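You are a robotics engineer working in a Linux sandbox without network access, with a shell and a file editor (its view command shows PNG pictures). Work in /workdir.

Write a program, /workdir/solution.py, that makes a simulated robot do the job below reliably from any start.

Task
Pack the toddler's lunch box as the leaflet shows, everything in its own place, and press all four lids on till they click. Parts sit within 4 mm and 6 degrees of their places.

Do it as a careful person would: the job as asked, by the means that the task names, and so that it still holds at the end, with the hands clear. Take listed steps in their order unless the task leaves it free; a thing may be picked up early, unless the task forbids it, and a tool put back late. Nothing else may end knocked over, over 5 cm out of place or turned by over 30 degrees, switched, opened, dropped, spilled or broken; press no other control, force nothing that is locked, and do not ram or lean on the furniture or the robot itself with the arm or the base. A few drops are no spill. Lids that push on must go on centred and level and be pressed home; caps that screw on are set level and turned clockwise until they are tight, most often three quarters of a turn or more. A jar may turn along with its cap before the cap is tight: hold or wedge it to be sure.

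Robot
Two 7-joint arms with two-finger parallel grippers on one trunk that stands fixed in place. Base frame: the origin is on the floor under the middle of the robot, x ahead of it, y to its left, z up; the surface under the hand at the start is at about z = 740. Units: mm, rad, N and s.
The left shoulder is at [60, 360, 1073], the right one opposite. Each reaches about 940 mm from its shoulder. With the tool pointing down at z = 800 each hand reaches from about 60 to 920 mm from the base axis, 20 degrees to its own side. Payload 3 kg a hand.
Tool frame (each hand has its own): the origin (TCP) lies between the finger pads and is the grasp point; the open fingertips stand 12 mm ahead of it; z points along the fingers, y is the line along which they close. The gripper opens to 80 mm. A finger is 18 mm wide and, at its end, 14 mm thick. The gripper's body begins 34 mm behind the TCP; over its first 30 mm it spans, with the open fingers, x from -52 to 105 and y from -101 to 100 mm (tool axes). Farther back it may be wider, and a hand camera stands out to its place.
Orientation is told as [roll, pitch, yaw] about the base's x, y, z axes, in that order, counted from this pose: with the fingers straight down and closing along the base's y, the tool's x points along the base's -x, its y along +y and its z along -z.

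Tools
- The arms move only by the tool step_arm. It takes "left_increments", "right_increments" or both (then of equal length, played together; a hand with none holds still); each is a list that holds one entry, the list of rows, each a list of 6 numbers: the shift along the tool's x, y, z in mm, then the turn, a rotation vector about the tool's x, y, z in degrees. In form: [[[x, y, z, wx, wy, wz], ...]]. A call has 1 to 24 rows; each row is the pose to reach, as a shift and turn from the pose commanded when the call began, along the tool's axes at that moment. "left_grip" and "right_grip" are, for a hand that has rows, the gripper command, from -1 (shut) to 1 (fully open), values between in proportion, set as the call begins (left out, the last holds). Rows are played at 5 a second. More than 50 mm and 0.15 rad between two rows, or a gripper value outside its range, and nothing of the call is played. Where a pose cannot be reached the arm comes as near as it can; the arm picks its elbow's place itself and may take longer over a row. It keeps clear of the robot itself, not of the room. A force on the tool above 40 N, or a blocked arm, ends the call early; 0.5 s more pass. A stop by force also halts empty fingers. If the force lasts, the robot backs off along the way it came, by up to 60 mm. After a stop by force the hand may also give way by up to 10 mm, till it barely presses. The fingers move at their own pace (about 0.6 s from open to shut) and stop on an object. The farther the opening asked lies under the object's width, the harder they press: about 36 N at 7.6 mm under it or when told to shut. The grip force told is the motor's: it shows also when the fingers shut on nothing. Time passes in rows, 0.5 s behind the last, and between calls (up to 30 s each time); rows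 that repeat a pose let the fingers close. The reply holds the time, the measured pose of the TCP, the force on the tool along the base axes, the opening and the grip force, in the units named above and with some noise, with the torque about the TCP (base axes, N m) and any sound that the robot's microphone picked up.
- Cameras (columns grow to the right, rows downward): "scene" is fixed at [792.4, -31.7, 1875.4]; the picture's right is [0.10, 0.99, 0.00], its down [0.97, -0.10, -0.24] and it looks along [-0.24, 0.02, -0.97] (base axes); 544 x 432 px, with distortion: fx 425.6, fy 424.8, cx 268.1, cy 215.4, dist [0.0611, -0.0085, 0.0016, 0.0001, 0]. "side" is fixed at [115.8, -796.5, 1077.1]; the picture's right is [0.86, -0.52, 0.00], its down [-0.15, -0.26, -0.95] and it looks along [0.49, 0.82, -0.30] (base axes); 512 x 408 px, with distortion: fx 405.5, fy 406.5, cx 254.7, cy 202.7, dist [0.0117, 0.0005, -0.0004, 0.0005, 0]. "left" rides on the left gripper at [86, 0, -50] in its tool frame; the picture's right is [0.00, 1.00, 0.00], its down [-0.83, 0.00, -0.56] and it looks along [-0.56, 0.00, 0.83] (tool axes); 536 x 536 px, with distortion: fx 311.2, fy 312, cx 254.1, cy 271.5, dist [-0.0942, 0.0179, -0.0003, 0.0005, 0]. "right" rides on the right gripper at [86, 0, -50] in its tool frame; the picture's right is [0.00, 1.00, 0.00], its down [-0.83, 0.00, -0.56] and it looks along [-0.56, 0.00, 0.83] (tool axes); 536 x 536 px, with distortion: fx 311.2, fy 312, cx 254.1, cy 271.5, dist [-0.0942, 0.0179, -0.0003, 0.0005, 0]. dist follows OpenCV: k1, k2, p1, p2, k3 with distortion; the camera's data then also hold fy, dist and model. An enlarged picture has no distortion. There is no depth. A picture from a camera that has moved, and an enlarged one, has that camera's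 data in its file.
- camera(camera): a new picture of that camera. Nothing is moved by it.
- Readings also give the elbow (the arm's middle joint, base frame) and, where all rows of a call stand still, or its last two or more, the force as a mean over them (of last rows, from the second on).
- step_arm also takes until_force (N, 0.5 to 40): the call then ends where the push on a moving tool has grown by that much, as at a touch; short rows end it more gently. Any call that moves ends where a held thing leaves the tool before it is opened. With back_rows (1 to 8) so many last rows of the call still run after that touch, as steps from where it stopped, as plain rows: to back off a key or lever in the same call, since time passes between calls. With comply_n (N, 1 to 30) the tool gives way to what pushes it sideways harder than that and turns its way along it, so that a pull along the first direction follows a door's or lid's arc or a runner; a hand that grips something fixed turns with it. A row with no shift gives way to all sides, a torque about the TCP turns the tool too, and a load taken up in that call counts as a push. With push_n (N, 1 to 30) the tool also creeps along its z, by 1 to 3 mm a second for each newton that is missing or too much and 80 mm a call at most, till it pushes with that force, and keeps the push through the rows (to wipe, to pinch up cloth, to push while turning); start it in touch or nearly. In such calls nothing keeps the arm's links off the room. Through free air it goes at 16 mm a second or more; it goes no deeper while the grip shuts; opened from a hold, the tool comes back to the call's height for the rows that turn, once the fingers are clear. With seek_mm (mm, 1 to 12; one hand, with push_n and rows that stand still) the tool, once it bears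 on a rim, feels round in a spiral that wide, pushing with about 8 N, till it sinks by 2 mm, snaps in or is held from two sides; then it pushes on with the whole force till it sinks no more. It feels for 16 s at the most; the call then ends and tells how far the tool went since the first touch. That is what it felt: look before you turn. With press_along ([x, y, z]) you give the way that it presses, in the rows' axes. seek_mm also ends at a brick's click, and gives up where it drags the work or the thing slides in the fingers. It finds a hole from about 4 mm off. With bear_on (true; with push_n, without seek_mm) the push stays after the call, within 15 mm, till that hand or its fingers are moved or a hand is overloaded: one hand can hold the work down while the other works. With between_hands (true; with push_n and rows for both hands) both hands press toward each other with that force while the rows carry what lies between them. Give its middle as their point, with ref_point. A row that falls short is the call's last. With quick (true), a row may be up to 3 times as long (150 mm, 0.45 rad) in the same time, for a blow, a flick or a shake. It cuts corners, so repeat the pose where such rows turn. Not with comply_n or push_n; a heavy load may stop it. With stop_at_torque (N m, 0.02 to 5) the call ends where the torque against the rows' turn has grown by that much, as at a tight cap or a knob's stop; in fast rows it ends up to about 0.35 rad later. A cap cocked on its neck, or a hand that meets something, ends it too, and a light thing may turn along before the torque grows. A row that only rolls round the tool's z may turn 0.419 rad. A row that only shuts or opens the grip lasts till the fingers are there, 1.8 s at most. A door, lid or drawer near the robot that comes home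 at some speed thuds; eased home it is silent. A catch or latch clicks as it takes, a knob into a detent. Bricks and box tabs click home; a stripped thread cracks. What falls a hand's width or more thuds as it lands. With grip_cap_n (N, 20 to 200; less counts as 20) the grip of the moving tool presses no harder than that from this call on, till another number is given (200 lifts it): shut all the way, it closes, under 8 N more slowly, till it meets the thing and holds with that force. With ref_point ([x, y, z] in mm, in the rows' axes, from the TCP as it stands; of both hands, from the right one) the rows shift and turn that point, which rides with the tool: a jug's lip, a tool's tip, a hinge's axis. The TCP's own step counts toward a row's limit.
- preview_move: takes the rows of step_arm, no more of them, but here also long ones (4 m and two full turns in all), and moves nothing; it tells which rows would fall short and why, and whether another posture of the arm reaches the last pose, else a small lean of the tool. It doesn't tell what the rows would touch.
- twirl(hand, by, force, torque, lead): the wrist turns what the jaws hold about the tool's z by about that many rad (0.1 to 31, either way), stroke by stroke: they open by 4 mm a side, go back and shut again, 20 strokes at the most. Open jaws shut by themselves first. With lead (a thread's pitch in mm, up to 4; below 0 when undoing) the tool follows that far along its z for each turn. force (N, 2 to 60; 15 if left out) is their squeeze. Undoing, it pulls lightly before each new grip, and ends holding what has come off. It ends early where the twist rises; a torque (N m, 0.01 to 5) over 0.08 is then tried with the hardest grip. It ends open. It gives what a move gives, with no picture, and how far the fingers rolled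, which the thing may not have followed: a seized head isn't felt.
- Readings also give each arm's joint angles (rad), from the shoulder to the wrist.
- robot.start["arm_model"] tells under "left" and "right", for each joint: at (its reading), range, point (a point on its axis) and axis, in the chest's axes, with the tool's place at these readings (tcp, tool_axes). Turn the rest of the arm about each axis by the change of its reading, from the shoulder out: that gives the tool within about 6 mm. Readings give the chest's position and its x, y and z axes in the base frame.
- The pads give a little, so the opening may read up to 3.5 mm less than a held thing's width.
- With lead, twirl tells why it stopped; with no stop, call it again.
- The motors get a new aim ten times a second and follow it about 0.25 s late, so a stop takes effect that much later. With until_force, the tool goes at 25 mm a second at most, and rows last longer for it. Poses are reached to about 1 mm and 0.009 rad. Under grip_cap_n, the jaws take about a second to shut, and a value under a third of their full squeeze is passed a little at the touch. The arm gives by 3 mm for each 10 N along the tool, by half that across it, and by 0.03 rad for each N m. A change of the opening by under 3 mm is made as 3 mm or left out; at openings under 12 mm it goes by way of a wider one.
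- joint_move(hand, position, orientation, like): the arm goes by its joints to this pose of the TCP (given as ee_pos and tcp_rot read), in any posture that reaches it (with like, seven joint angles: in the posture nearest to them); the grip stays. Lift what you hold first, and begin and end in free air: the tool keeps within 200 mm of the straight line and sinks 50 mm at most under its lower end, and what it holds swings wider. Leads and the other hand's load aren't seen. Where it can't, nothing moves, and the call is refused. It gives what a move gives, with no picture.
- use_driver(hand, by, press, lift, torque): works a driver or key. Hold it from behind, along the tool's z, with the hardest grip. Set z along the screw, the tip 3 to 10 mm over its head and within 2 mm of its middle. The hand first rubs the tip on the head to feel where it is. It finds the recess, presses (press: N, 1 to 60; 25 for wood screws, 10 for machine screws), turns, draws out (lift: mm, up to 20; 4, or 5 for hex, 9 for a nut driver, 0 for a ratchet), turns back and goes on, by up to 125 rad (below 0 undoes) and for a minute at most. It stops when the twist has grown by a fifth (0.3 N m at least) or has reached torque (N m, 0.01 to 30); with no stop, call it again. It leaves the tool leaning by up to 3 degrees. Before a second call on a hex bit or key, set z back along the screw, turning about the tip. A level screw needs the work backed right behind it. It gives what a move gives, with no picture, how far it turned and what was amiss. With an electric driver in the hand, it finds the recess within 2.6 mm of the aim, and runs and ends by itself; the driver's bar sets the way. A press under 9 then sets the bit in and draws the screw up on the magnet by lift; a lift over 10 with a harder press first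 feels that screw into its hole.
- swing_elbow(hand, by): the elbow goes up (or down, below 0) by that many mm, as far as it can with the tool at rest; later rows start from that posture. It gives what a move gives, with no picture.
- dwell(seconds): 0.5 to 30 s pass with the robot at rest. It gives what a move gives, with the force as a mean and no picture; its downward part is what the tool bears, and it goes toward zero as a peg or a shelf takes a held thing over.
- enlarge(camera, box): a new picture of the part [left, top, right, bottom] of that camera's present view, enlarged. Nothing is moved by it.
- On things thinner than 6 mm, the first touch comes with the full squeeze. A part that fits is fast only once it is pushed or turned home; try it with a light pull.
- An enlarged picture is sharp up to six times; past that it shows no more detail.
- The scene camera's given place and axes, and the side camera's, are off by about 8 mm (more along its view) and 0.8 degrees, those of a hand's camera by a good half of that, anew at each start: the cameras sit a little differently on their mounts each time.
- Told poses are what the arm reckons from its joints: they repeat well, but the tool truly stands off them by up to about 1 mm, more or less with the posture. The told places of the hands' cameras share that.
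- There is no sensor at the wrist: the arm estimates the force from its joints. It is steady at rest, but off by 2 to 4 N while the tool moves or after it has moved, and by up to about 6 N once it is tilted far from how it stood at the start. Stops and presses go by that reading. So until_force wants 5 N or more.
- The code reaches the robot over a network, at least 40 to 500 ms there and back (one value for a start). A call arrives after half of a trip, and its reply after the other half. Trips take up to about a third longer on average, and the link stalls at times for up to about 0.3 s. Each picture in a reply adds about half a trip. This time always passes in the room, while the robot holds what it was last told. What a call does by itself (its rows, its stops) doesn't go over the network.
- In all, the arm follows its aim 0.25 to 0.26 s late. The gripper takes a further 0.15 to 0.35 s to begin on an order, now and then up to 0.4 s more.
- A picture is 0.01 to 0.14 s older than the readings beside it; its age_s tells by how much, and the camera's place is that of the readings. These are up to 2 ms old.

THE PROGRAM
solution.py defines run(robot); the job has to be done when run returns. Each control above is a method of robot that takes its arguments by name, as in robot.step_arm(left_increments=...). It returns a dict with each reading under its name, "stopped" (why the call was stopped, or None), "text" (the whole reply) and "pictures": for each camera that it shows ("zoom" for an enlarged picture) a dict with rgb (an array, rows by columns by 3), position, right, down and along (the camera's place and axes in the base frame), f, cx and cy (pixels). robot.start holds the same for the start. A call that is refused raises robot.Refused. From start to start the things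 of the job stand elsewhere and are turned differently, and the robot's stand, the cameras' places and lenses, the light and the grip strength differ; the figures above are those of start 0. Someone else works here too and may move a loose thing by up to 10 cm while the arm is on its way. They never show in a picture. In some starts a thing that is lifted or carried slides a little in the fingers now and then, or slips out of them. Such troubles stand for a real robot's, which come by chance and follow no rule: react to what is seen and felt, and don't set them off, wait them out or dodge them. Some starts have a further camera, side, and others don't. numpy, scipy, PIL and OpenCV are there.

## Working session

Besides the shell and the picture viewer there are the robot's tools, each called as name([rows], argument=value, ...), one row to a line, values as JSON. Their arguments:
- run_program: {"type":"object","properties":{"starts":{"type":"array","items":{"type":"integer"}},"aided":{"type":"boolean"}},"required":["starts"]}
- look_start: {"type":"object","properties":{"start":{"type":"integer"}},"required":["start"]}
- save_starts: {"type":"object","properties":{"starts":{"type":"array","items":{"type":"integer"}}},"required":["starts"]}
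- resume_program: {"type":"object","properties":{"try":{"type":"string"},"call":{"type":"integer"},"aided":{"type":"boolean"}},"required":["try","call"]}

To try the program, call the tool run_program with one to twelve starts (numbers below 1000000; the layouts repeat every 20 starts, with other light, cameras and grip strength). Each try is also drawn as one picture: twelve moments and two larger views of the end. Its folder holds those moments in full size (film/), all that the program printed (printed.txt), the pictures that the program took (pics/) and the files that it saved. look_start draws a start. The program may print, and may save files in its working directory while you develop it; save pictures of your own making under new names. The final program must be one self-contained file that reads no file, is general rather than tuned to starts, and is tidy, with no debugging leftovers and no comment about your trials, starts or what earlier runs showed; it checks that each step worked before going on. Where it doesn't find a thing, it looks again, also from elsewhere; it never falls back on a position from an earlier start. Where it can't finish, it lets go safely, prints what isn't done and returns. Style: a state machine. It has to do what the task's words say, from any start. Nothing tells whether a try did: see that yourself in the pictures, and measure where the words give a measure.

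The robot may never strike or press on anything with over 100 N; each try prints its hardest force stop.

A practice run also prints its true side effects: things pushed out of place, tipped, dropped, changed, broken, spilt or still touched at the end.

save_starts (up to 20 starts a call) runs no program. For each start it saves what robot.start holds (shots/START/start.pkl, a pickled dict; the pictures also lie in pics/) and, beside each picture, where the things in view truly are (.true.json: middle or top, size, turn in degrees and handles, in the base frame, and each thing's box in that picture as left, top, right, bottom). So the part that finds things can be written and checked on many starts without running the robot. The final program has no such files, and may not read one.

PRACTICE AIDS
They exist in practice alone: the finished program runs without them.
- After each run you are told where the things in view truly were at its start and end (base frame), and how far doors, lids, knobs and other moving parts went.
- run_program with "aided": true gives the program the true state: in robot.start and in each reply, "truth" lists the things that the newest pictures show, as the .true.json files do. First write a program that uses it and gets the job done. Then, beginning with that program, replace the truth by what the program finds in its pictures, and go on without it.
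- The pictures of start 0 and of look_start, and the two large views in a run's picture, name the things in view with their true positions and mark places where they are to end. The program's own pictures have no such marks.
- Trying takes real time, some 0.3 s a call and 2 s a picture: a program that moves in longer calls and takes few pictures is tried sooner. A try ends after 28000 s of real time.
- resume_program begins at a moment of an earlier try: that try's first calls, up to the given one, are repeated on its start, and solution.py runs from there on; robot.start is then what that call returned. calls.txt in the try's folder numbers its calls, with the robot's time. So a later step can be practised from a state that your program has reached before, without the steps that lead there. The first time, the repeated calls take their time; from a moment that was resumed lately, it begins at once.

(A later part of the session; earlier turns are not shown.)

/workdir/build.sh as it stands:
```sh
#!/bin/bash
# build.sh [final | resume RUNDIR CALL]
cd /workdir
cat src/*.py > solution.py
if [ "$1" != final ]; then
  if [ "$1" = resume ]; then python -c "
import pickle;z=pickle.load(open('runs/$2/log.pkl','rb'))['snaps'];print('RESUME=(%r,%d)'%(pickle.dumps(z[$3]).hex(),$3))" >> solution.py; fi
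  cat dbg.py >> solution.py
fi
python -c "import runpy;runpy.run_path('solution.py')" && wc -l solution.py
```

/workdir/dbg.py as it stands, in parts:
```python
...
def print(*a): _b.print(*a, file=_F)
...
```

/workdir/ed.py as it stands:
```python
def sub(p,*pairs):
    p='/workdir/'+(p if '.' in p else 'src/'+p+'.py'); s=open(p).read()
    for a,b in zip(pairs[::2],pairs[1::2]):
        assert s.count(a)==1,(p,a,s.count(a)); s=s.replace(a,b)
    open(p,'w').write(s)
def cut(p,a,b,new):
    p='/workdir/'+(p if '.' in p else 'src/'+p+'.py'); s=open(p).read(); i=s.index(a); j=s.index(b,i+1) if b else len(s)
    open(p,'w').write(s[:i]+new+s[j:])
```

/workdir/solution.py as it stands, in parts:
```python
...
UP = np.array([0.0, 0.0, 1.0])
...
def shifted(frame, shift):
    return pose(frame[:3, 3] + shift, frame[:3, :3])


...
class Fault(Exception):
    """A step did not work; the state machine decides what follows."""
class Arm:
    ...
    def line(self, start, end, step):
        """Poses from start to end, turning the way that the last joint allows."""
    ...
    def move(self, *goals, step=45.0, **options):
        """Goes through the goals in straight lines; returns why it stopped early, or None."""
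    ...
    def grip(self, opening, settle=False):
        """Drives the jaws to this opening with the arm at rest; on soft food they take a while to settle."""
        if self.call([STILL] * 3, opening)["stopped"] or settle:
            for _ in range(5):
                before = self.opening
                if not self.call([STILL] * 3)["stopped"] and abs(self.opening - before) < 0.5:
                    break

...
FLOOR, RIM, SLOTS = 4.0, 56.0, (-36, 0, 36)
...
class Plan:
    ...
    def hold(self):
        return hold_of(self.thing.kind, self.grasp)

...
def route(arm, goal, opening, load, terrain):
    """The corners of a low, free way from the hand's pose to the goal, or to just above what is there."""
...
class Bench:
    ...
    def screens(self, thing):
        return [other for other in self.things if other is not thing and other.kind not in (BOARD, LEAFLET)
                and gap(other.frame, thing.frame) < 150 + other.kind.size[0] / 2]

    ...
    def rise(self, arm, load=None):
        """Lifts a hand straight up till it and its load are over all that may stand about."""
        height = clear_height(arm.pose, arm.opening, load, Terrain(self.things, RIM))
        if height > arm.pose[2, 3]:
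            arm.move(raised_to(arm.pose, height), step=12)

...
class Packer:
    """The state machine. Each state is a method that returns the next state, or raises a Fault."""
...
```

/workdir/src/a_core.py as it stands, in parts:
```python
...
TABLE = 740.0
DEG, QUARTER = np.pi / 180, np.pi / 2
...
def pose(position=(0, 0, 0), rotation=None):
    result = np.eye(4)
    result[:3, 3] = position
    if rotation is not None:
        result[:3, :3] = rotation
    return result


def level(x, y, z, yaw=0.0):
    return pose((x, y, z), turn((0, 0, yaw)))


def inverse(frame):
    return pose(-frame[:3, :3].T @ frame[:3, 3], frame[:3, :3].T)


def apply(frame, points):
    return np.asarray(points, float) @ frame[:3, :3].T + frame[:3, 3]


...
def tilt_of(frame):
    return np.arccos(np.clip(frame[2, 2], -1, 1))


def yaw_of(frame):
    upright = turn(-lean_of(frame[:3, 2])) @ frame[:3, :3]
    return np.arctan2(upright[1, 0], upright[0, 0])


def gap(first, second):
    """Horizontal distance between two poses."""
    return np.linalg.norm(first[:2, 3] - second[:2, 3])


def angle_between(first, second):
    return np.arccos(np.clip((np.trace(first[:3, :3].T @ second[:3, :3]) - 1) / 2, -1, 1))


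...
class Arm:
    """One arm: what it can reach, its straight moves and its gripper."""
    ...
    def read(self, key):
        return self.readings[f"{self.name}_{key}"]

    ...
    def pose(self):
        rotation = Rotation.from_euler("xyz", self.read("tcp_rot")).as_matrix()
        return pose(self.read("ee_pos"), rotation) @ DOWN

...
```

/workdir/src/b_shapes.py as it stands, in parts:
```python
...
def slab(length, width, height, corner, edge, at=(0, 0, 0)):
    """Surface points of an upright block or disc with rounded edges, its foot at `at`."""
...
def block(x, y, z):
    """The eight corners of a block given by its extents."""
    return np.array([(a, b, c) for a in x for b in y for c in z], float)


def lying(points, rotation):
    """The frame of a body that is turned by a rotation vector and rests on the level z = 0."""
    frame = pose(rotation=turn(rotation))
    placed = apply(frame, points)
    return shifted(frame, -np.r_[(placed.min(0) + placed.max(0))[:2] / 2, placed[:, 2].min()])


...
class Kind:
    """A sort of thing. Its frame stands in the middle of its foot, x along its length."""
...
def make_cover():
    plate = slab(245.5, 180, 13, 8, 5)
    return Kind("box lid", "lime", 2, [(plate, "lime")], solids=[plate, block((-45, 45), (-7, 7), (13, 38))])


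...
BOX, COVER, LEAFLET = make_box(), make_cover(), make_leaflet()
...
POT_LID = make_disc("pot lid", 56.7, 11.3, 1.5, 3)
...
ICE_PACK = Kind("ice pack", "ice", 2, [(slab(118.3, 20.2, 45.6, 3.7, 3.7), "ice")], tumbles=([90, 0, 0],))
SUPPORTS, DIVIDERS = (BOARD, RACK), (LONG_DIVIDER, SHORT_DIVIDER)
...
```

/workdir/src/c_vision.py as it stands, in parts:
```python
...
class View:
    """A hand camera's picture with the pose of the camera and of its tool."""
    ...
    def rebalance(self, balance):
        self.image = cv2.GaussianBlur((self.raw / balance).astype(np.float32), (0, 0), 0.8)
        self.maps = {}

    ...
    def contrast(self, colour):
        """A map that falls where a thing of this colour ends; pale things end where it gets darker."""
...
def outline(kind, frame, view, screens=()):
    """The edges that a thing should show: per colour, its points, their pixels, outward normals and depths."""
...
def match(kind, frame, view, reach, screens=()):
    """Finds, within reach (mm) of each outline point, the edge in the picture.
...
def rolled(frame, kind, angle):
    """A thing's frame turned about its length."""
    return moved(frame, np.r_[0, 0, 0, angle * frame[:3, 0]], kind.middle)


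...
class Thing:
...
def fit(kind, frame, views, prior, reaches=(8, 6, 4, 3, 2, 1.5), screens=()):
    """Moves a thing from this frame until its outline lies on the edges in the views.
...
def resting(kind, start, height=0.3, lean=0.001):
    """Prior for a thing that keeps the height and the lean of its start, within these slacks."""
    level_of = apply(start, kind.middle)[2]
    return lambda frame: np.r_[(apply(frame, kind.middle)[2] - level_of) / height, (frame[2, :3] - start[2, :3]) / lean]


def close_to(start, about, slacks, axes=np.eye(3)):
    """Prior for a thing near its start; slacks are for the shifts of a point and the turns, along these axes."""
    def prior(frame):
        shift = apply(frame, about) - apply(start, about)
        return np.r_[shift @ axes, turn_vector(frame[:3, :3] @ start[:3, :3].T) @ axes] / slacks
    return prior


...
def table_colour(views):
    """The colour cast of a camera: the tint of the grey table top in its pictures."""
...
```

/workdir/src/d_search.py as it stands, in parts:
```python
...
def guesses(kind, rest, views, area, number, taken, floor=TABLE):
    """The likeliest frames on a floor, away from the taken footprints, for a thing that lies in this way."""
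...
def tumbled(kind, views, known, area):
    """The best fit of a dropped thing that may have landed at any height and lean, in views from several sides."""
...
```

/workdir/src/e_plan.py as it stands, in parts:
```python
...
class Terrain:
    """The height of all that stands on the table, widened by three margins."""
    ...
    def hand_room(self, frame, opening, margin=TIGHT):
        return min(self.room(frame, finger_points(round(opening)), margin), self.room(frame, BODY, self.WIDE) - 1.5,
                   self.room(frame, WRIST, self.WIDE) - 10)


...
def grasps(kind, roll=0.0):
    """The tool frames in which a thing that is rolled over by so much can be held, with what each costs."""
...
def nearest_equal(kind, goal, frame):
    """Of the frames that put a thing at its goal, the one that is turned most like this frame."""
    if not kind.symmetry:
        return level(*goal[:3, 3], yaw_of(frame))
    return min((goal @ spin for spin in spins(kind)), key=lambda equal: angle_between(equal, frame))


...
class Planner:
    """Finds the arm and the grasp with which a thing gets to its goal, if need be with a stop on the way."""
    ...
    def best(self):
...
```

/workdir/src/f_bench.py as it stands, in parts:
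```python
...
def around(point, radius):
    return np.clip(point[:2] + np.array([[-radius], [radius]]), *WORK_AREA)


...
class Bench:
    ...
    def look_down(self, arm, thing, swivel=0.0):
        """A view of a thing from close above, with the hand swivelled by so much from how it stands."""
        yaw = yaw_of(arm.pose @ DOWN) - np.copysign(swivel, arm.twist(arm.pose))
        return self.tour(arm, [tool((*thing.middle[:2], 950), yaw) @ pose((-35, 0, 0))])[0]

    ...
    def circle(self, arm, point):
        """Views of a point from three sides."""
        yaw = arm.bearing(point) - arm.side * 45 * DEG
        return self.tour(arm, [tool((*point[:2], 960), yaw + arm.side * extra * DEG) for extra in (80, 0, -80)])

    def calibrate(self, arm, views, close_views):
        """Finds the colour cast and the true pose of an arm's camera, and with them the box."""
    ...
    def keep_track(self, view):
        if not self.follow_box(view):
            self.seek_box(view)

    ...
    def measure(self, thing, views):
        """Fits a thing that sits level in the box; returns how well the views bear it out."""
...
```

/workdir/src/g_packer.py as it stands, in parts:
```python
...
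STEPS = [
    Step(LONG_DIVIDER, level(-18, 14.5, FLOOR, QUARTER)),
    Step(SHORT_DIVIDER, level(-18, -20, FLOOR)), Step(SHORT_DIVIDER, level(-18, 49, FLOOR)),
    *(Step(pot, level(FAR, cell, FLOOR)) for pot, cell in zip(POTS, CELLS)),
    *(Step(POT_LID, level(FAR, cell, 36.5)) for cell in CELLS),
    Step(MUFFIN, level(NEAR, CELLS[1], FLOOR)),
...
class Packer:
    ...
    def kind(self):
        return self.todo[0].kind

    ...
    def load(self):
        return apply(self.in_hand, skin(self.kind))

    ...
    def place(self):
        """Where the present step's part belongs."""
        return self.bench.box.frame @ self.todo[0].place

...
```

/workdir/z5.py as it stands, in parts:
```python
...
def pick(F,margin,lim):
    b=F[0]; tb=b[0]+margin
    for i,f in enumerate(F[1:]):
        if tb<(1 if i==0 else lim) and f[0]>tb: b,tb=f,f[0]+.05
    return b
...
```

View /workdir/b.png

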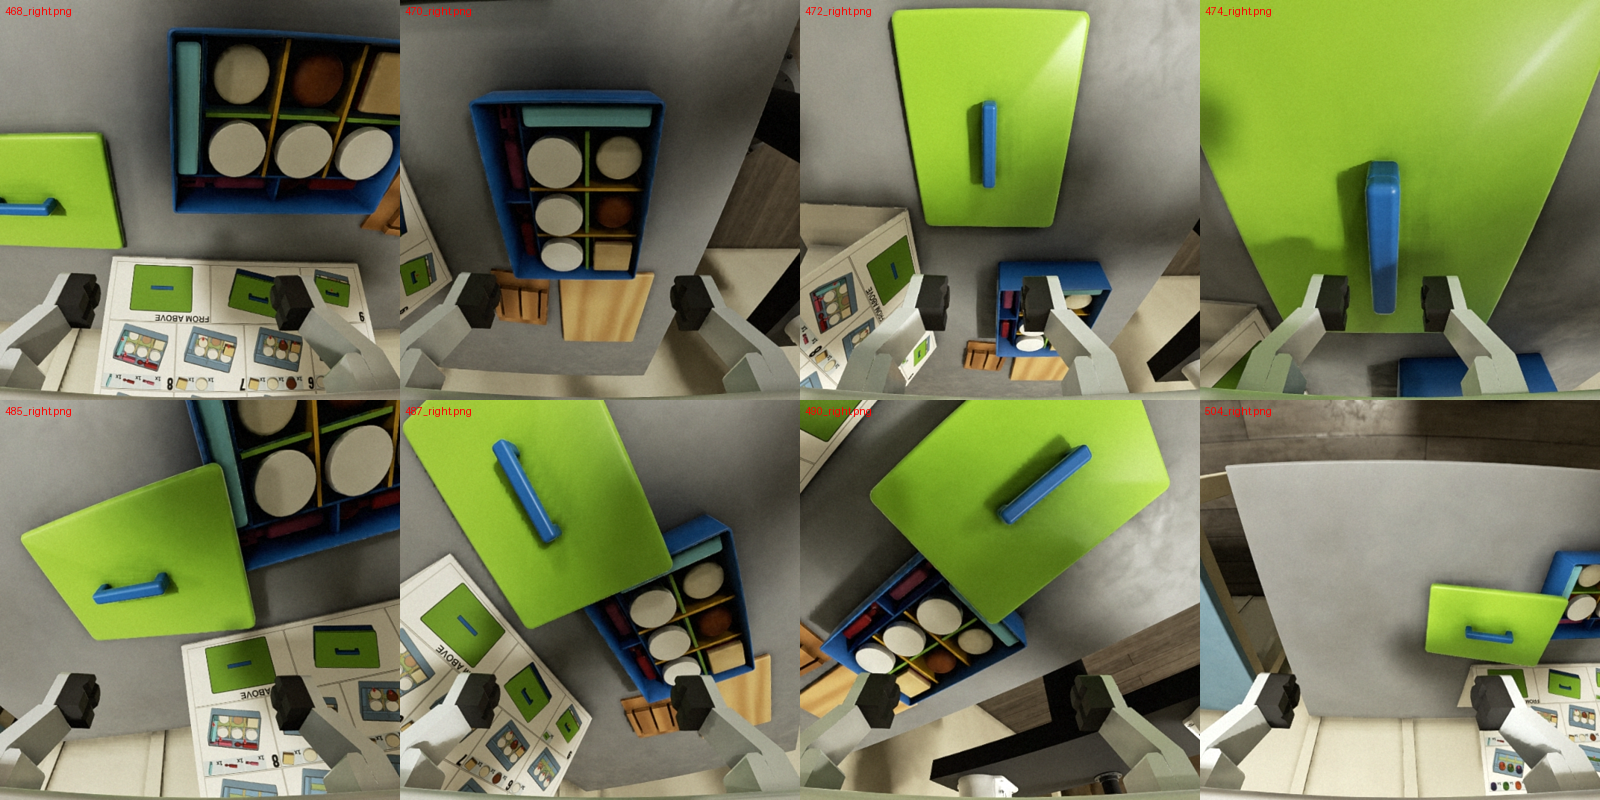

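View /workdir/a.png

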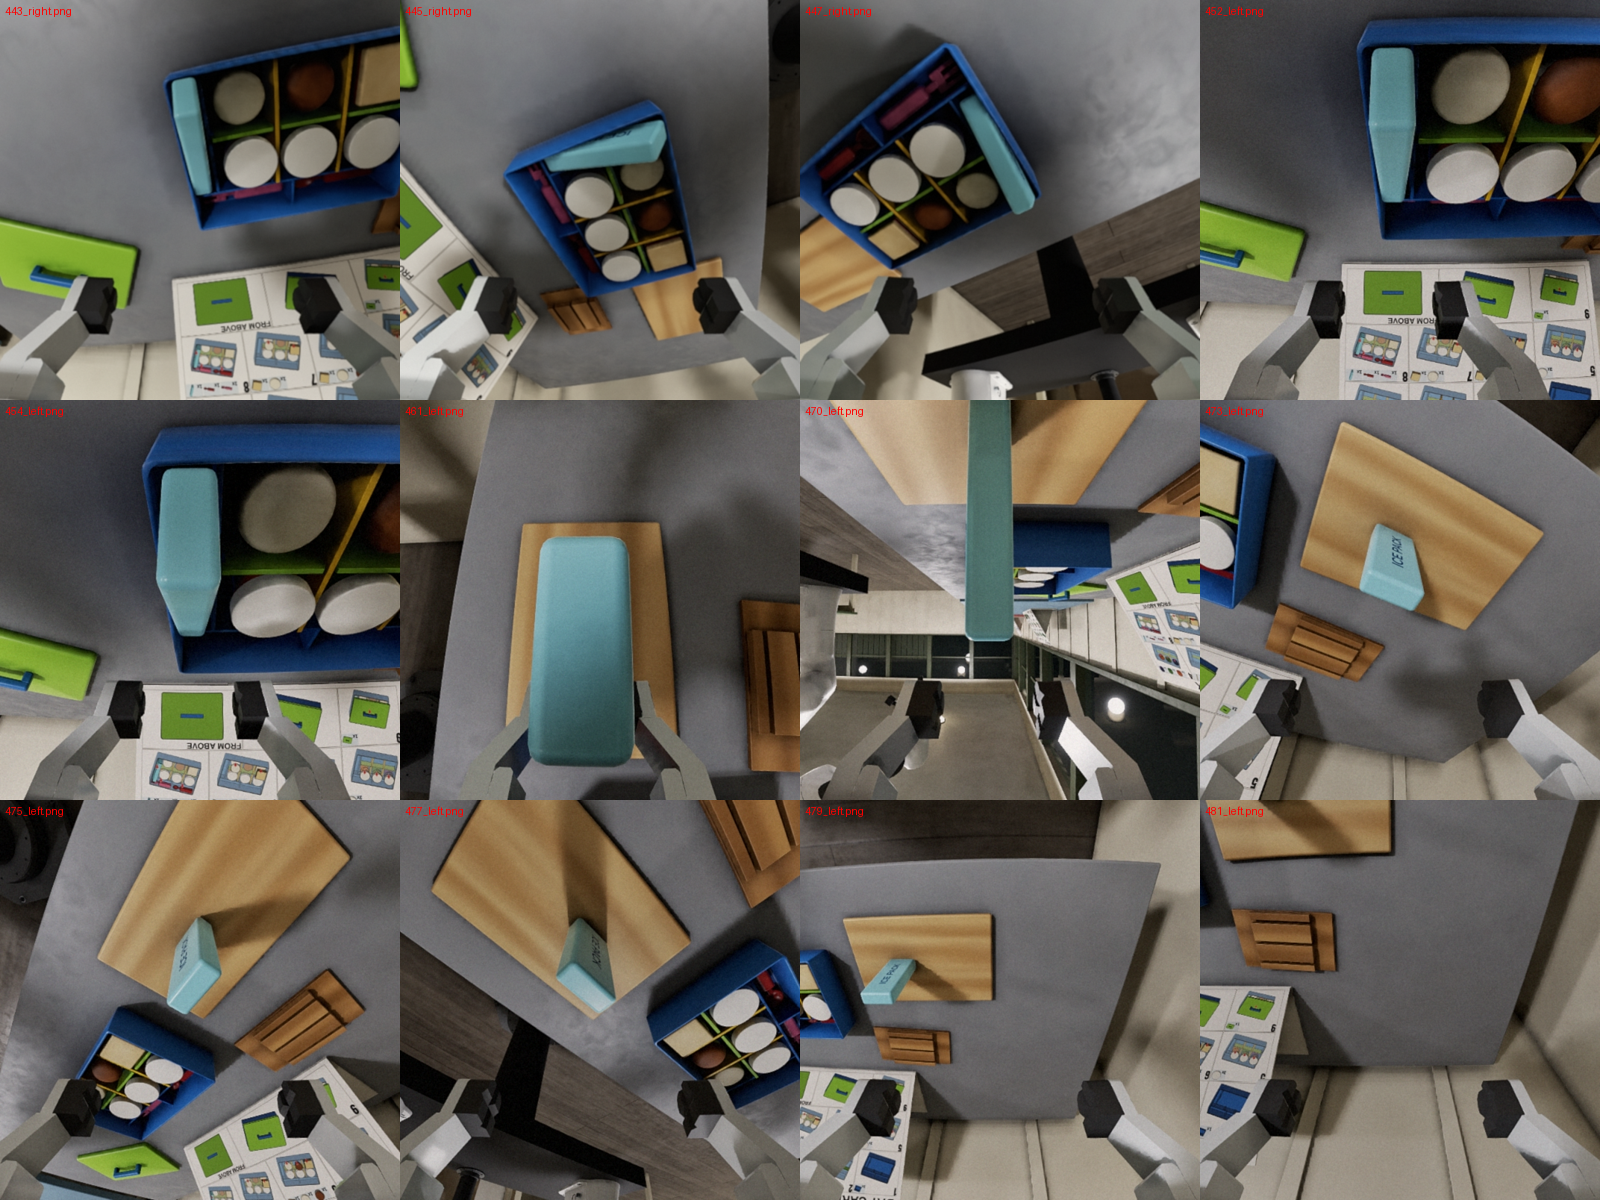

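```bash
cd /workdir; cat > off.py <<'E'
"""offline views of an unaided run"""
import glob,json,numpy as np,cv2
from PIL import Image
exec(''.join(open(f).read() for f in sorted(glob.glob('/workdir/src/*.py'))))
np.set_printoptions(precision=2,suppress=True,linewidth=200)
class Run:
    def __init__(s,d,box):
        s.F={int(f.split('/')[-1][:3]):f for f in sorted(glob.glob('/workdir/runs/%s/pics/*.png'%d)) if '/000_' not in f}
        s.cal={}
        for arm in ('left','right'):
            ns=[n for n,f in s.F.items() if arm in f][:8]
            if arm=='left': ns=ns[1:]
            else: ns=ns[:7]
            s.cal[arm]=(np.zeros(6),np.ones(3)); V=[s.view(n) for n in ns]; bal=table_colour(V)
            for v in V: v.rebalance(bal)
            m,f=calibrate(V,level(*box[:2],TABLE,(box[2]+90)*DEG)); s.cal[arm]=(m,bal); print(arm,m,f.score)
    def view(s,n,opening=80):
        f=s.F[n]; j=json.load(open(f[:-3]+'json')); j['rgb']=np.array(Image.open(f).convert('RGB'))
        cam=pose(j['position'],np.array([j['right'],j['down'],j['along']]).T)
        loc=pose((86,0,-50),np.array([[0,1,0],[-.829,0,-.559],[-.559,0,.829]]).T)
        v=View(j,cam@inverse(loc),opening,*s.cal['left' if 'left' in f else 'right']); v.n=n; return v
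def show(t): return '%s s%.2f n%d at%s tilt%.0f yaw%.0f low%.1f z-row%s'%(t.kind.name,t.score,t.seen,t.middle,tilt_of(t.frame)/DEG,yaw_of(t.frame)/DEG,apply(t.frame,t.kind.points)[:,2].min()-TABLE,t.frame[2,:3])
def packed(boxf,n): return [Thing(BOX,boxf)]+[Thing(st.kind,boxf@st.place) for st in STEPS[:n]]
E
cat > c1.py <<'E'
from off import *
R=Run('067_start416',(645,6,-88)); V=[R.view(n) for n in (485,487,490)]
known=packed(level(646,6,TABLE,2*DEG),17); pt=np.array([700,-230,800.]); area=around(pt,110+122)
print(show(tumbled(COVER,V,known,area)))
for floor in TABLE+np.array([4,24,44]):
    for fr in guesses(COVER,np.eye(4),V,area,3,[],floor):
        print(floor,fr[:3,3],yaw_of(fr)/DEG)
        for rc in ((14,10,7,5,3,2,1.5),(30,25,20,14,10,7,5,3,2,1.5)):
            print('    ',show(fit(COVER,fr,V,resting(COVER,fr,15,.4),rc,known[:4])))
print([t.kind.name for t in known if t.kind.colour=='lime'])
R=Run('067_start414',(695,0,-90)); V=[R.view(n) for n in (443,445,447)]
known=packed(level(698,-1,TABLE,0),16); area=around(np.array([680,-100.]),170)
print(show(tumbled(ICE_PACK,V,known,area)))
E
python c1.py
```

```text
left [ 4.31 -1.18 -1.51 -0.   -0.01  0.  ] 0.9135046080279519
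right [ 2.33  0.54 -4.46 -0.   -0.   -0.01] 0.978222185801529
box lid s0.99 n518 at[ 719.78 -219.98  776.17] tilt13 yaw92 low2.0 z-row[0.22 0.03 0.98]
744.0 [ 723. -207.  744.] 92.0
     box lid s0.99 n518 at[ 719.78 -219.98  776.17] tilt13 yaw92 low2.0 z-row[0.22 0.03 0.98]
     box lid s0.99 n518 at[ 719.78 -219.98  776.17] tilt13 yaw92 low2.0 z-row[0.22 0.03 0.98]
744.0 [ 693. -243.  744.] 0.0
     box lid s0.36 n474 at[ 687.59 -253.98  769.51] tilt13 yaw2 low1.4 z-row[-0.02  0.23  0.97]
     box lid s0.36 n474 at[ 687.59 -254.    769.5 ] tilt13 yaw2 low1.4 z-row[-0.02  0.23  0.97]
744.0 [ 753. -240.  744.] 4.0
     box lid s0.42 n450 at[ 753.37 -251.61  767.66] tilt13 yaw2 low-0.8 z-row[-0.03  0.22  0.97]
     box lid s0.42 n450 at[ 753.37 -251.63  767.64] tilt13 yaw2 low-0.8 z-row[-0.03  0.22  0.97]
764.0 [ 720. -207.  764.] 92.0
     box lid s0.99 n518 at[ 719.78 -219.98  776.17] tilt13 yaw92 low2.0 z-row[0.22 0.03 0.98]
     box lid s0.99 n518 at[ 719.78 -219.98  776.17] tilt13 yaw92 low2.0 z-row[0.22 0.03 0.98]
764.0 [ 756. -180.  764.] 0.0
     box lid s0.49 n548 at[ 751.76 -187.04  782.75] tilt13 yaw2 low15.2 z-row[-0.02  0.22  0.98]
     box lid s0.49 n548 at[ 751.76 -187.04  782.72] tilt13 yaw2 low15.2 z-row[-0.02  0.22  0.98]
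764.0 [ 687. -180.  764.] 0.0
     box lid s0.47 n537 at[ 685.64 -188.8   783.67] tilt13 yaw1 low17.0 z-row[-0.02  0.22  0.98]
     box lid s0.47 n537 at[ 685.64 -188.8   783.68] tilt13 yaw1 low17.0 z-row[-0.02  0.22  0.98]
784.0 [ 720. -222.  784.] 92.0
     box lid s0.99 n518 at[ 719.78 -219.98  776.17] tilt13 yaw92 low2.0 z-row[0.22 0.03 0.98]
     box lid s0.99 n518 at[ 719.78 -219.98  776.17] tilt13 yaw92 low2.0 z-row[0.22 0.03 0.98]
784.0 [ 711. -183.  784.] 84.0
     box lid s0.99 n518 at[ 719.78 -219.98  776.17] tilt13 yaw92 low2.0 z-row[0.22 0.03 0.98]
     box lid s0.99 n518 at[ 719.78 -219.98  776.17] tilt13 yaw92 low2.0 z-row[0.22 0.03 0.98]
784.0 [ 756. -189.  784.] 4.0
     box lid s0.49 n548 at[ 751.76 -187.07  782.82] tilt13 yaw2 low15.4 z-row[-0.02  0.22  0.98]
     box lid s0.49 n548 at[ 751.76 -187.07  782.83] tilt13 yaw2 low15.4 z-row[-0.02  0.22  0.98]
['long divider']
left [ 1.47 -1.11  0.35 -0.   -0.01  0.  ] 0.9267280649601306
right [-7.17 -0.46 -0.93 -0.    0.   -0.01] 0.9927791720004501
ice pack s1.00 n195 at[ 676.   -105.36  790.29] tilt154 yaw-176 low5.2 z-row[-0.43  0.02 -0.9 ]
```

```bash
cd /workdir; cat > c2.py <<'E'
from off import *
import pickle
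class Rb:
    start={}
arms=[Arm(Rb,n,{}) for n in ('left','right')]
R=Run('067_start416',(645,6,-88)); V=[R.view(n) for n in (485,487,490)]
boxf=level(646,6,TABLE,2*DEG); known=packed(boxf,17); area=around(np.array([700,-230,800.]),232)
t=tumbled(COVER,V,known,area); p=Planner(arms,known+[t],t,boxf@STEPS[-1].place); print('picks',len(p.picks), p.best() and (p.best().cost,p.best().pick.cost,p.best().pick.fall))
g=next(g for g,c in grasps(COVER) if c<.1); print('room',Terrain(known+[t]).hand_room(t.frame@g,33))
R=Run('067_start414',(695,0,-90)); V=[R.view(n) for n in (473,475,477)]
boxf=level(698,-1,TABLE,0); known=packed(boxf,16); area=around(np.array([640,261.]),170)
print(show(tumbled(ICE_PACK,V,known,area)))
f=level(640,261,750,91*DEG)@lying(ICE_PACK.points,(0,-QUARTER,0)); v=R.view(470,39)
print(show(fit(ICE_PACK,f,V,resting(ICE_PACK,f)))); print(show(fit(ICE_PACK,f,[v],resting(ICE_PACK,f),(6,4,2.5,1.5))))
hsv=cv2.cvtColor(v.image/255,cv2.COLOR_RGB2HSV); print([hsv[y,250] for y in (10,80,150,220,300)])
for ns in ((430,432),(443,445,447),(452,454),(485,),(488,),(491,),(495,)):
    V=[R.view(n) for n in ns]; b=fit(BOX,boxf,V,resting(BOX,boxf),(4,2,1.5)); s=boxf@STEPS[6].place
    l=fit(POT_LID,s,V,close_to(s,POT_LID.middle,(5,5,.5,.005,.005,.1)),(8,5,3,2,1.5)); print(ns,'%.2f %.2f'%(b.score,l.score),(inverse(b.frame)@l.frame)[:2,3]-STEPS[6].place[:2,3])
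E
python c2.py; cat hk_div.txt; echo ------; cat hk_food.txt
```

```text
left [ 4.31 -1.18 -1.51 -0.   -0.01  0.  ] 0.9135046080279519
right [ 2.33  0.54 -4.46 -0.   -0.   -0.01] 0.978222185801529
picks 0 None
room -19.916745050949316
left [ 1.47 -1.11  0.35 -0.   -0.01  0.  ] 0.9267280649601306
right [-7.17 -0.46 -0.93 -0.    0.   -0.01] 0.9927791720004501
ice pack s0.15 n261 at[658.42 274.2  803.47] tilt88 yaw11 low25.5 z-row[-0.51  0.86  0.04]
ice pack s0.57 n268 at[640.93 260.8  808.76] tilt90 yaw89 low9.6 z-row[ 1. -0. -0.]
ice pack s0.19 n87 at[633.86 256.5  809.03] tilt90 yaw62 low9.9 z-row[ 1. -0. -0.]
[array([150.55,   0.27,   0.36], dtype=float32), array([161.15,   0.28,   0.43], dtype=float32), array([166.68,   0.31,   0.44], dtype=float32), array([169.59,   0.32,   0.44], dtype=float32), array([169.97,   0.33,   0.43], dtype=float32)]
(430, 432) 0.98 0.00 [1.35 0.6 ]
(443, 445, 447) 0.99 0.91 [-1.34  5.13]
(452, 454) 0.97 0.99 [-2.05  5.08]
(485,) 0.96 0.89 [-2.41  6.1 ]
(488,) 1.00 0.99 [-2.03  3.11]
(491,) 1.00 0.00 [2.1  0.43]
(495,) 1.00 0.88 [-2.18  4.33]
ONLY=3
PRE='''
import random
rnd=random.Random(int(P.robot.start['left_ee_pos'][0]*10))
fracs={k:rnd.uniform(0.03,0.55) for k in (3,2,1)}
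_carry=Packer.carry; done=[]
def carry(s):
    if len(s.todo) not in done:
        done.append(len(s.todo)); a=s.arm; frac=fracs[len(s.todo)]
        b.rise(a,s.load)
        corners=route(a, shifted(s.plan.place.tool,UP*12), a.opening, s.load, Terrain(b.things,RIM))
        fr=a.line(a.pose,corners[0],20)+a.line(corners[0],corners[-2],20); k=int(frac*len(fr))
        a.move(fr[k]); a.move(fr[min(k+5,len(fr)-1)],opening=14,step=30); a.grip(0)
        raise Fault('emulated drop %.2f at %s'%(frac,a.pose[:3,3]))
    return _carry(s)
Packer.carry=carry
'''
------
ONLY=14
PRE='''
import random
rnd=random.Random(int(P.robot.start['left_ee_pos'][0]*10))
_carry=Packer.carry; done=[]
def carry(s):
    if len(s.todo) not in done and s.plan.hold.soft and s.plan.spot is None:
        done.append(len(s.todo)); a=s.arm
        b.rise(a,s.load)
        off=np.array([rnd.uniform(-8,8),rnd.uniform(-8,12),12])
        b.go(a,shifted(s.plan.place.tool,off),load=s.load)
        a.grip(62); a.grip(46)
        raise Fault('emulated drop at %s'%off)
    return _carry(s)
Packer.carry=carry
'''
```

```bash
cd /workdir; cat > ed1.py <<'E'
from ed import sub
sub('b_shapes','''def make_cover():
    plate = slab(245.5, 180, 13, 8, 5)
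    return Kind("box lid", "lime", 2, [(plate, "lime")], solids=[plate, block((-45, 45), (-7, 7), (13, 38))])
''','''def make_cover():
    """Its plate is made of tiles, so that its height is right at each place also when it leans."""
    tiles = [block((x, x + 15.35), (y, y + 15), (0, 13)) for x in 15.35 * np.arange(-8, 8) for y in range(-90, 90, 15)]
    return Kind("box lid", "lime", 2, [(slab(245.5, 180, 13, 8, 5), "lime")],
                solids=tiles + [block((-45, 45), (-7, 7), (13, 38))])
''')
sub('b_shapes','''[(handle, colour), (head, colour)], tumbles=([90, 0, 0],))''','''[(handle, colour), (head, colour)], tumbles=([90, 0, 0], [0, -90, 0]))''')
sub('b_shapes','''3.7, 3.7), "ice")], tumbles=([90, 0, 0],))''','''3.7, 3.7), "ice")], tumbles=([90, 0, 0], [0, -90, 0]))''')
sub('c_vision','''    "red": (2, 11, 0.5, 2), "jam": (358, 22, 0.42, 2), "pink": (338, 17, 0.25, 0.8), "warm pink": (348, 27, 0.25, 2),
    "purple": (255, 30, 0.35, 2), "ice": (187, 20, 0.17, 0.65), "wood": (38, 13, 0.26, 0.75),
    "tan": (25, 11, 0.42, 0.9), "mirroring lime": (100, 78, 0.15, 2), "reddish": (350, 42, 0.15, 2),
    "bread": (50, 18, 0.1, 0.46), "white": (45, 400, -1, 0.3),
}
PALE = ("white", "bread")
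''','''    "red": (2, 11, 0.5, 2), "jam": (358, 22, 0.42, 2), "pink": (338, 17, 0.25, 0.8), "warm pink": (348, 27, 0.25, 2),
    "purple": (255, 30, 0.35, 2), "ice": (187, 20, 0.17, 0.65), "warm ice": (165, 42, 0.14, 0.65),
    "wood": (38, 13, 0.26, 0.75), "tan": (25, 11, 0.42, 0.9), "mirroring lime": (100, 78, 0.15, 2),
    "reddish": (350, 42, 0.15, 2), "bread": (50, 18, 0.1, 0.46), "white": (45, 400, -1, 0.3),
}
PALE = ("white", "bread")
ON_END = {"pink": "warm pink", "ice": "warm ice"}       # on its end, a thing is lit by what it stands on
''')
sub('c_vision','''        if colour == "pink" and abs(frame[2, 0]) > 0.7:     # on its end, the fork is lit by what it stands on
            colour = "warm pink"
''','''        if abs(frame[2, 0]) > 0.7:
            colour = ON_END.get(colour, colour)
''')
sub('d_search','''                found.perched = True
                fits.append(found)
''','''                if kind is ICE_PACK and found.frame[2, 2] < 0:      # it is the same upside down
                    found.frame = rolled(found.frame, kind, np.pi)
                found.perched = True
                fits.append(found)
''')
sub('g_packer','''@dataclass
class Step:''','''@dataclass(eq=False)
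class Step:''')
sub('g_packer','''        self.todo, self.flaws = list(STEPS), []
''','''        self.todo, self.flaws = list(STEPS), {}
        self.uppermost = {}                 # for each compartment, the step and the plan of its last part
''')
sub('g_packer','''            if shift > 4 or angle > 6 * DEG:
                self.flaws.append(f"{self.kind.name} ({shift:.0f} mm, {angle / DEG:.0f} degrees off)")
        return self.next_step
''','''            self.flaws.pop(self.todo[0], None)
            if shift > 4 or angle > 6 * DEG:
                self.flaws[self.todo[0]] = f"{self.kind.name} ({shift:.0f} mm, {angle / DEG:.0f} degrees off)"
        return self.next_step
''')
sub('g_packer','''        self.todo.pop(0)
        self.faults = self.states = self.drags = 0
        self.last_seen = None
        for arm in self.bench.arms:
            arm.handicap = 0.0
        return self.find
''','''        step = self.todo.pop(0)
        self.faults = self.states = self.drags = 0
        self.last_seen = None
        for arm in self.bench.arms:
            arm.handicap = 0.0
        if self.todo and self.kind is COVER:
            return self.inspect
        if step.kind not in DIVIDERS:
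            self.uppermost[tuple(step.place[:2, 3])] = step, self.plan
        return self.find

    def inspect(self):
        """Before the box is shut, a part that has been pushed aside since it was set is checked once more."""
        bench, arm, self.plan = self.bench, self.arm, None
        views = [bench.look_down(arm, bench.box, swivel) for swivel in (0, QUARTER)]
        bench.keep_track(views[-1])
        while self.uppermost:
            step, plan = self.uppermost.popitem()[1]
            place, thing = bench.box.frame @ step.place, plan.thing
            if bench.measure(thing, views) > 0.5 and (
                    gap(place, thing.frame) > 3
                    or angle_between(nearest_equal(step.kind, place, thing.frame), thing.frame) > 5.5 * DEG):
                self.todo.insert(0, step)
                self.plan = plan
                return self.check
        return self.find
''')
sub('g_packer','''left = self.flaws + [step.kind.name for step in self.todo]''','''left = [*self.flaws.values(), *(step.kind.name for step in self.todo)]''')
E
python ed1.py && python c2.py 2>&1 | sed -n '3,9p'; ls runs/065_start314/log.pkl; grep -h "^FIND \(fork\|ice\|box\)" runs/065_start31[4-6]/dbg.txt
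```

```text
picks 24 (np.float64(5.617528178442241), np.float64(5.317284226907593), 0)
room 6.969439085500767
left [ 1.47 -1.11  0.35 -0.   -0.01  0.  ] 0.9267280649601306
right [-7.17 -0.46 -0.93 -0.    0.   -0.01] 0.9927791720004501
ice pack s0.79 n268 at[641.05 260.86 807.95] tilt90 yaw-91 low8.8 z-row[1. 0. 0.]
ice pack s0.79 n268 at[640.97 260.85 808.72] tilt90 yaw89 low9.6 z-row[ 1. -0. -0.]
ice pack s0.00 n0 at[781.59 291.17 809.55] tilt90 yaw175 low10.4 z-row[ 1. -0.  0.]
runs/065_start314/log.pkl
FIND fork #333 t660 cpu43 j3 0.0 0.0
FIND fork #340 t676 cpu44 j3 0.3 0.3
FIND ice pack #382 t755 cpu47 j3 0.3 0.1
FIND box lid #400 t788 cpu48 j3 0.3 0.1
FIND fork #335 t615 cpu44 j3 0.0 0.0
FIND ice pack #378 t693 cpu46 j3 0.3 0.1
FIND box lid #396 t724 cpu47 j3 0.3 0.0
FIND fork #364 t683 cpu49 j3 0.0 0.1
FIND ice pack #413 t777 cpu51 j3 0.2 0.3
FIND box lid #433 t814 cpu53 j3 0.2 0.6
```

```bash
cd /workdir; cat > c3.py <<'E'
from off import *
R=Run('067_start414',(695,0,-90))
f=level(641,260.8,749.6,89*DEG)@lying(ICE_PACK.points,(0,-QUARTER,0)); v=R.view(470,39); print(v.eye,v.frame[:3,2])
for rc in ((),(6,),(6,4),(6,4,2.5),(6,4,2.5,1.5)): print(show(fit(ICE_PACK,f,[v],resting(ICE_PACK,f),rc)))
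im=np.ascontiguousarray(v.raw.copy())
for c,p,px,n,d in outline(ICE_PACK,f,v):
    for q in px: cv2.circle(im,tuple(map(int,q)),1,(255,0,0),-1)
for e in match(ICE_PACK,f,v,6): cv2.circle(im,tuple(map(int,e[3:5])),1,(0,0,255) if e[8]>.5 else (255,255,0),-1)
Image.fromarray(np.hstack([im,np.repeat((v.contrast('warm ice')*255).astype('u1')[...,None],3,2)])).save('a.png')
E
python c3.py
```

```text
left [ 1.47 -1.11  0.35 -0.   -0.01  0.  ] 0.9267280649601306
right [-7.17 -0.46 -0.93 -0.    0.   -0.01] 0.9927791720004501
[641.57 375.57 861.36] [-0.  -1.  -0.1]
ice pack s0.94 n61 at[641.   260.8  808.75] tilt90 yaw89 low9.6 z-row[1. 0. 0.]
ice pack s0.05 n85 at[653.38 259.23 808.88] tilt90 yaw129 low9.7 z-row[ 1. -0.  0.]
ice pack s0.40 n85 at[651.76 260.29 808.81] tilt90 yaw136 low9.7 z-row[ 1. -0.  0.]
ice pack s0.43 n85 at[651.66 260.85 808.75] tilt90 yaw135 low9.6 z-row[ 1. -0.  0.]
ice pack s0.43 n85 at[651.41 260.1  808.79] tilt90 yaw134 low9.6 z-row[ 1. -0.  0.]
```

View /workdir/a.png

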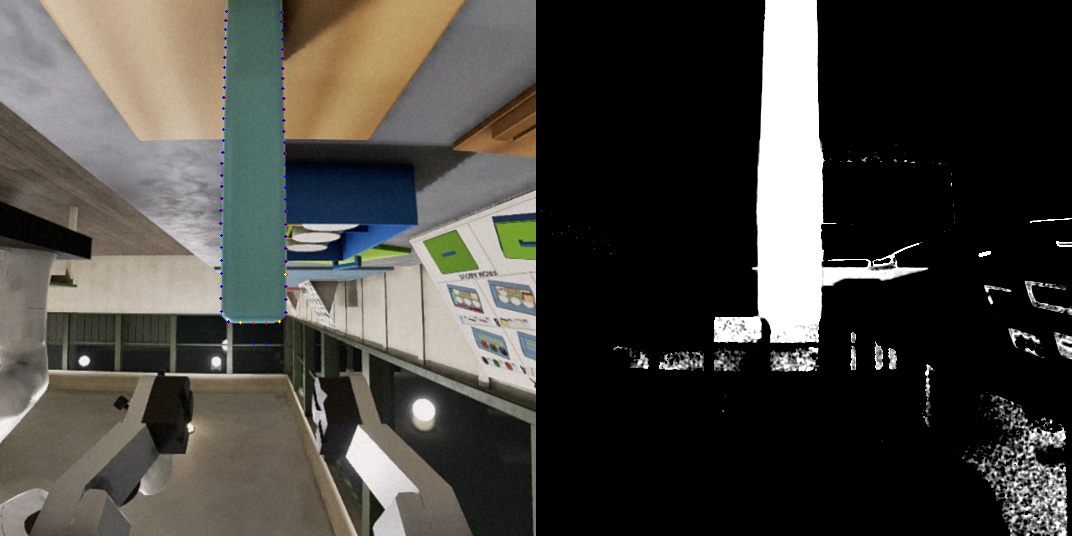

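```bash
cd /workdir; cat > ed1.py <<'E'
from ed import sub
sub('f_bench','''        if thing.perched:
            found = fit(thing.kind, thing.frame, views, resting(thing.kind, thing.frame), reaches, self.screens(thing))
''','''        if thing.perched or thing.overturned and not thing.roll:    # on its end, it shows little of its turn
            prior = close_to(thing.frame, thing.kind.middle, (1.5, 1.5, 0.3, 0.001, 0.001, 0.02))
            found = fit(thing.kind, thing.frame, views, prior, reaches, self.screens(thing))
''')
E
python ed1.py; cat > hk_any.txt <<'E'
PRE='''
import random
rnd=random.Random(int(P.robot.start['left_ee_pos'][0]*10))
_carry=Packer.carry; done=[]
DROP={1:(0.2,1.0),2:(0.3,1.0)}
def carry(s):
    n=len(s.todo)
    if n in DROP and n not in done and s.plan.spot is None:
        done.append(n); a=s.arm; frac=rnd.uniform(*DROP[n])
        b.rise(a,s.load)
        corners=route(a, shifted(s.plan.place.tool,UP*12), a.opening, s.load, Terrain(b.things,RIM))
        fr=[f for p,q in zip([a.pose]+corners[:-2],corners[:-1]) for f in a.line(p,q,12)]; k=max(int(frac*len(fr))-6,0)
        a.move(*fr[:k+1:3]); w=a.opening; a.move(fr[min(k+8,len(fr)-1)],opening=w+12,step=30); a.grip(s.plan.hold.squeeze)
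        raise Fault('emulated drop %.2f at %s'%(frac,a.pose[:3,3]))
    return _carry(s)
Packer.carry=carry
'''
E
./build.sh; cat hk_any.txt >> solution.py; cat rep.py
```

```text
2305 solution.py
"""short report of a batch: rep.py RUN [starts]"""
import sys,glob,re,numpy as np
for d in sorted(glob.glob('/workdir/runs/%s_start*'%sys.argv[1]),key=lambda d:int(d.split('start')[1])):
    if sys.argv[2:] and d.split('start')[1] not in sys.argv[2:]: continue
    L=open(d+'/dbg.txt').read().split('\n'); print('==',d.split('/')[-1],[l for l in L if l.startswith('END')]); kind=''; n=0; out=[]
    for l in L:
        if l.startswith('FIND'): kind=l[5:].split(' #')[0]; continue
        if 'mounts' in l:
            if '{}' not in l: out.append('  '+l[l.index('missing'):])
        elif 'CHECK' in l:
            off=np.array(re.search(r'off\[(.*?)\]',l)[1].split(),float); m=re.search(r'TRUE-err\[(.*?)\] y(\S+) t\d+/(\d+)',l)
            if np.linalg.norm(off)>2.8 or m and (np.linalg.norm(np.array(m[1].split(),float))>2.8 or abs(float(m[2]))>3.5 or int(m[3])>3): out.append('  %s:%s'%(kind,l[9:]))
        elif 'SEEK' in l or 'NUDGE' in l or 'DRAWN' in l: out.append(l[:200])
        elif 'VIA' in l: out.append('  %s: via%s'%(kind,l.split('VIA')[1]))
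        elif l and not l.startswith((' ','END','RECOVER','The lunch')) or '!!' in l or 'File' in l: out.append('  '+(kind+': ' if l.startswith('no ') else '')+l[:130])
        elif l.startswith('     #') and re.search('thud|limit|reach|left the tool.*xx',l): out.append('  %s:%s'%(kind,l[4:170]))
    seen=[]
    for o in out:
        if o not in seen[-2:] and len(seen)<16: print(o[:170]); seen.append(o)
```

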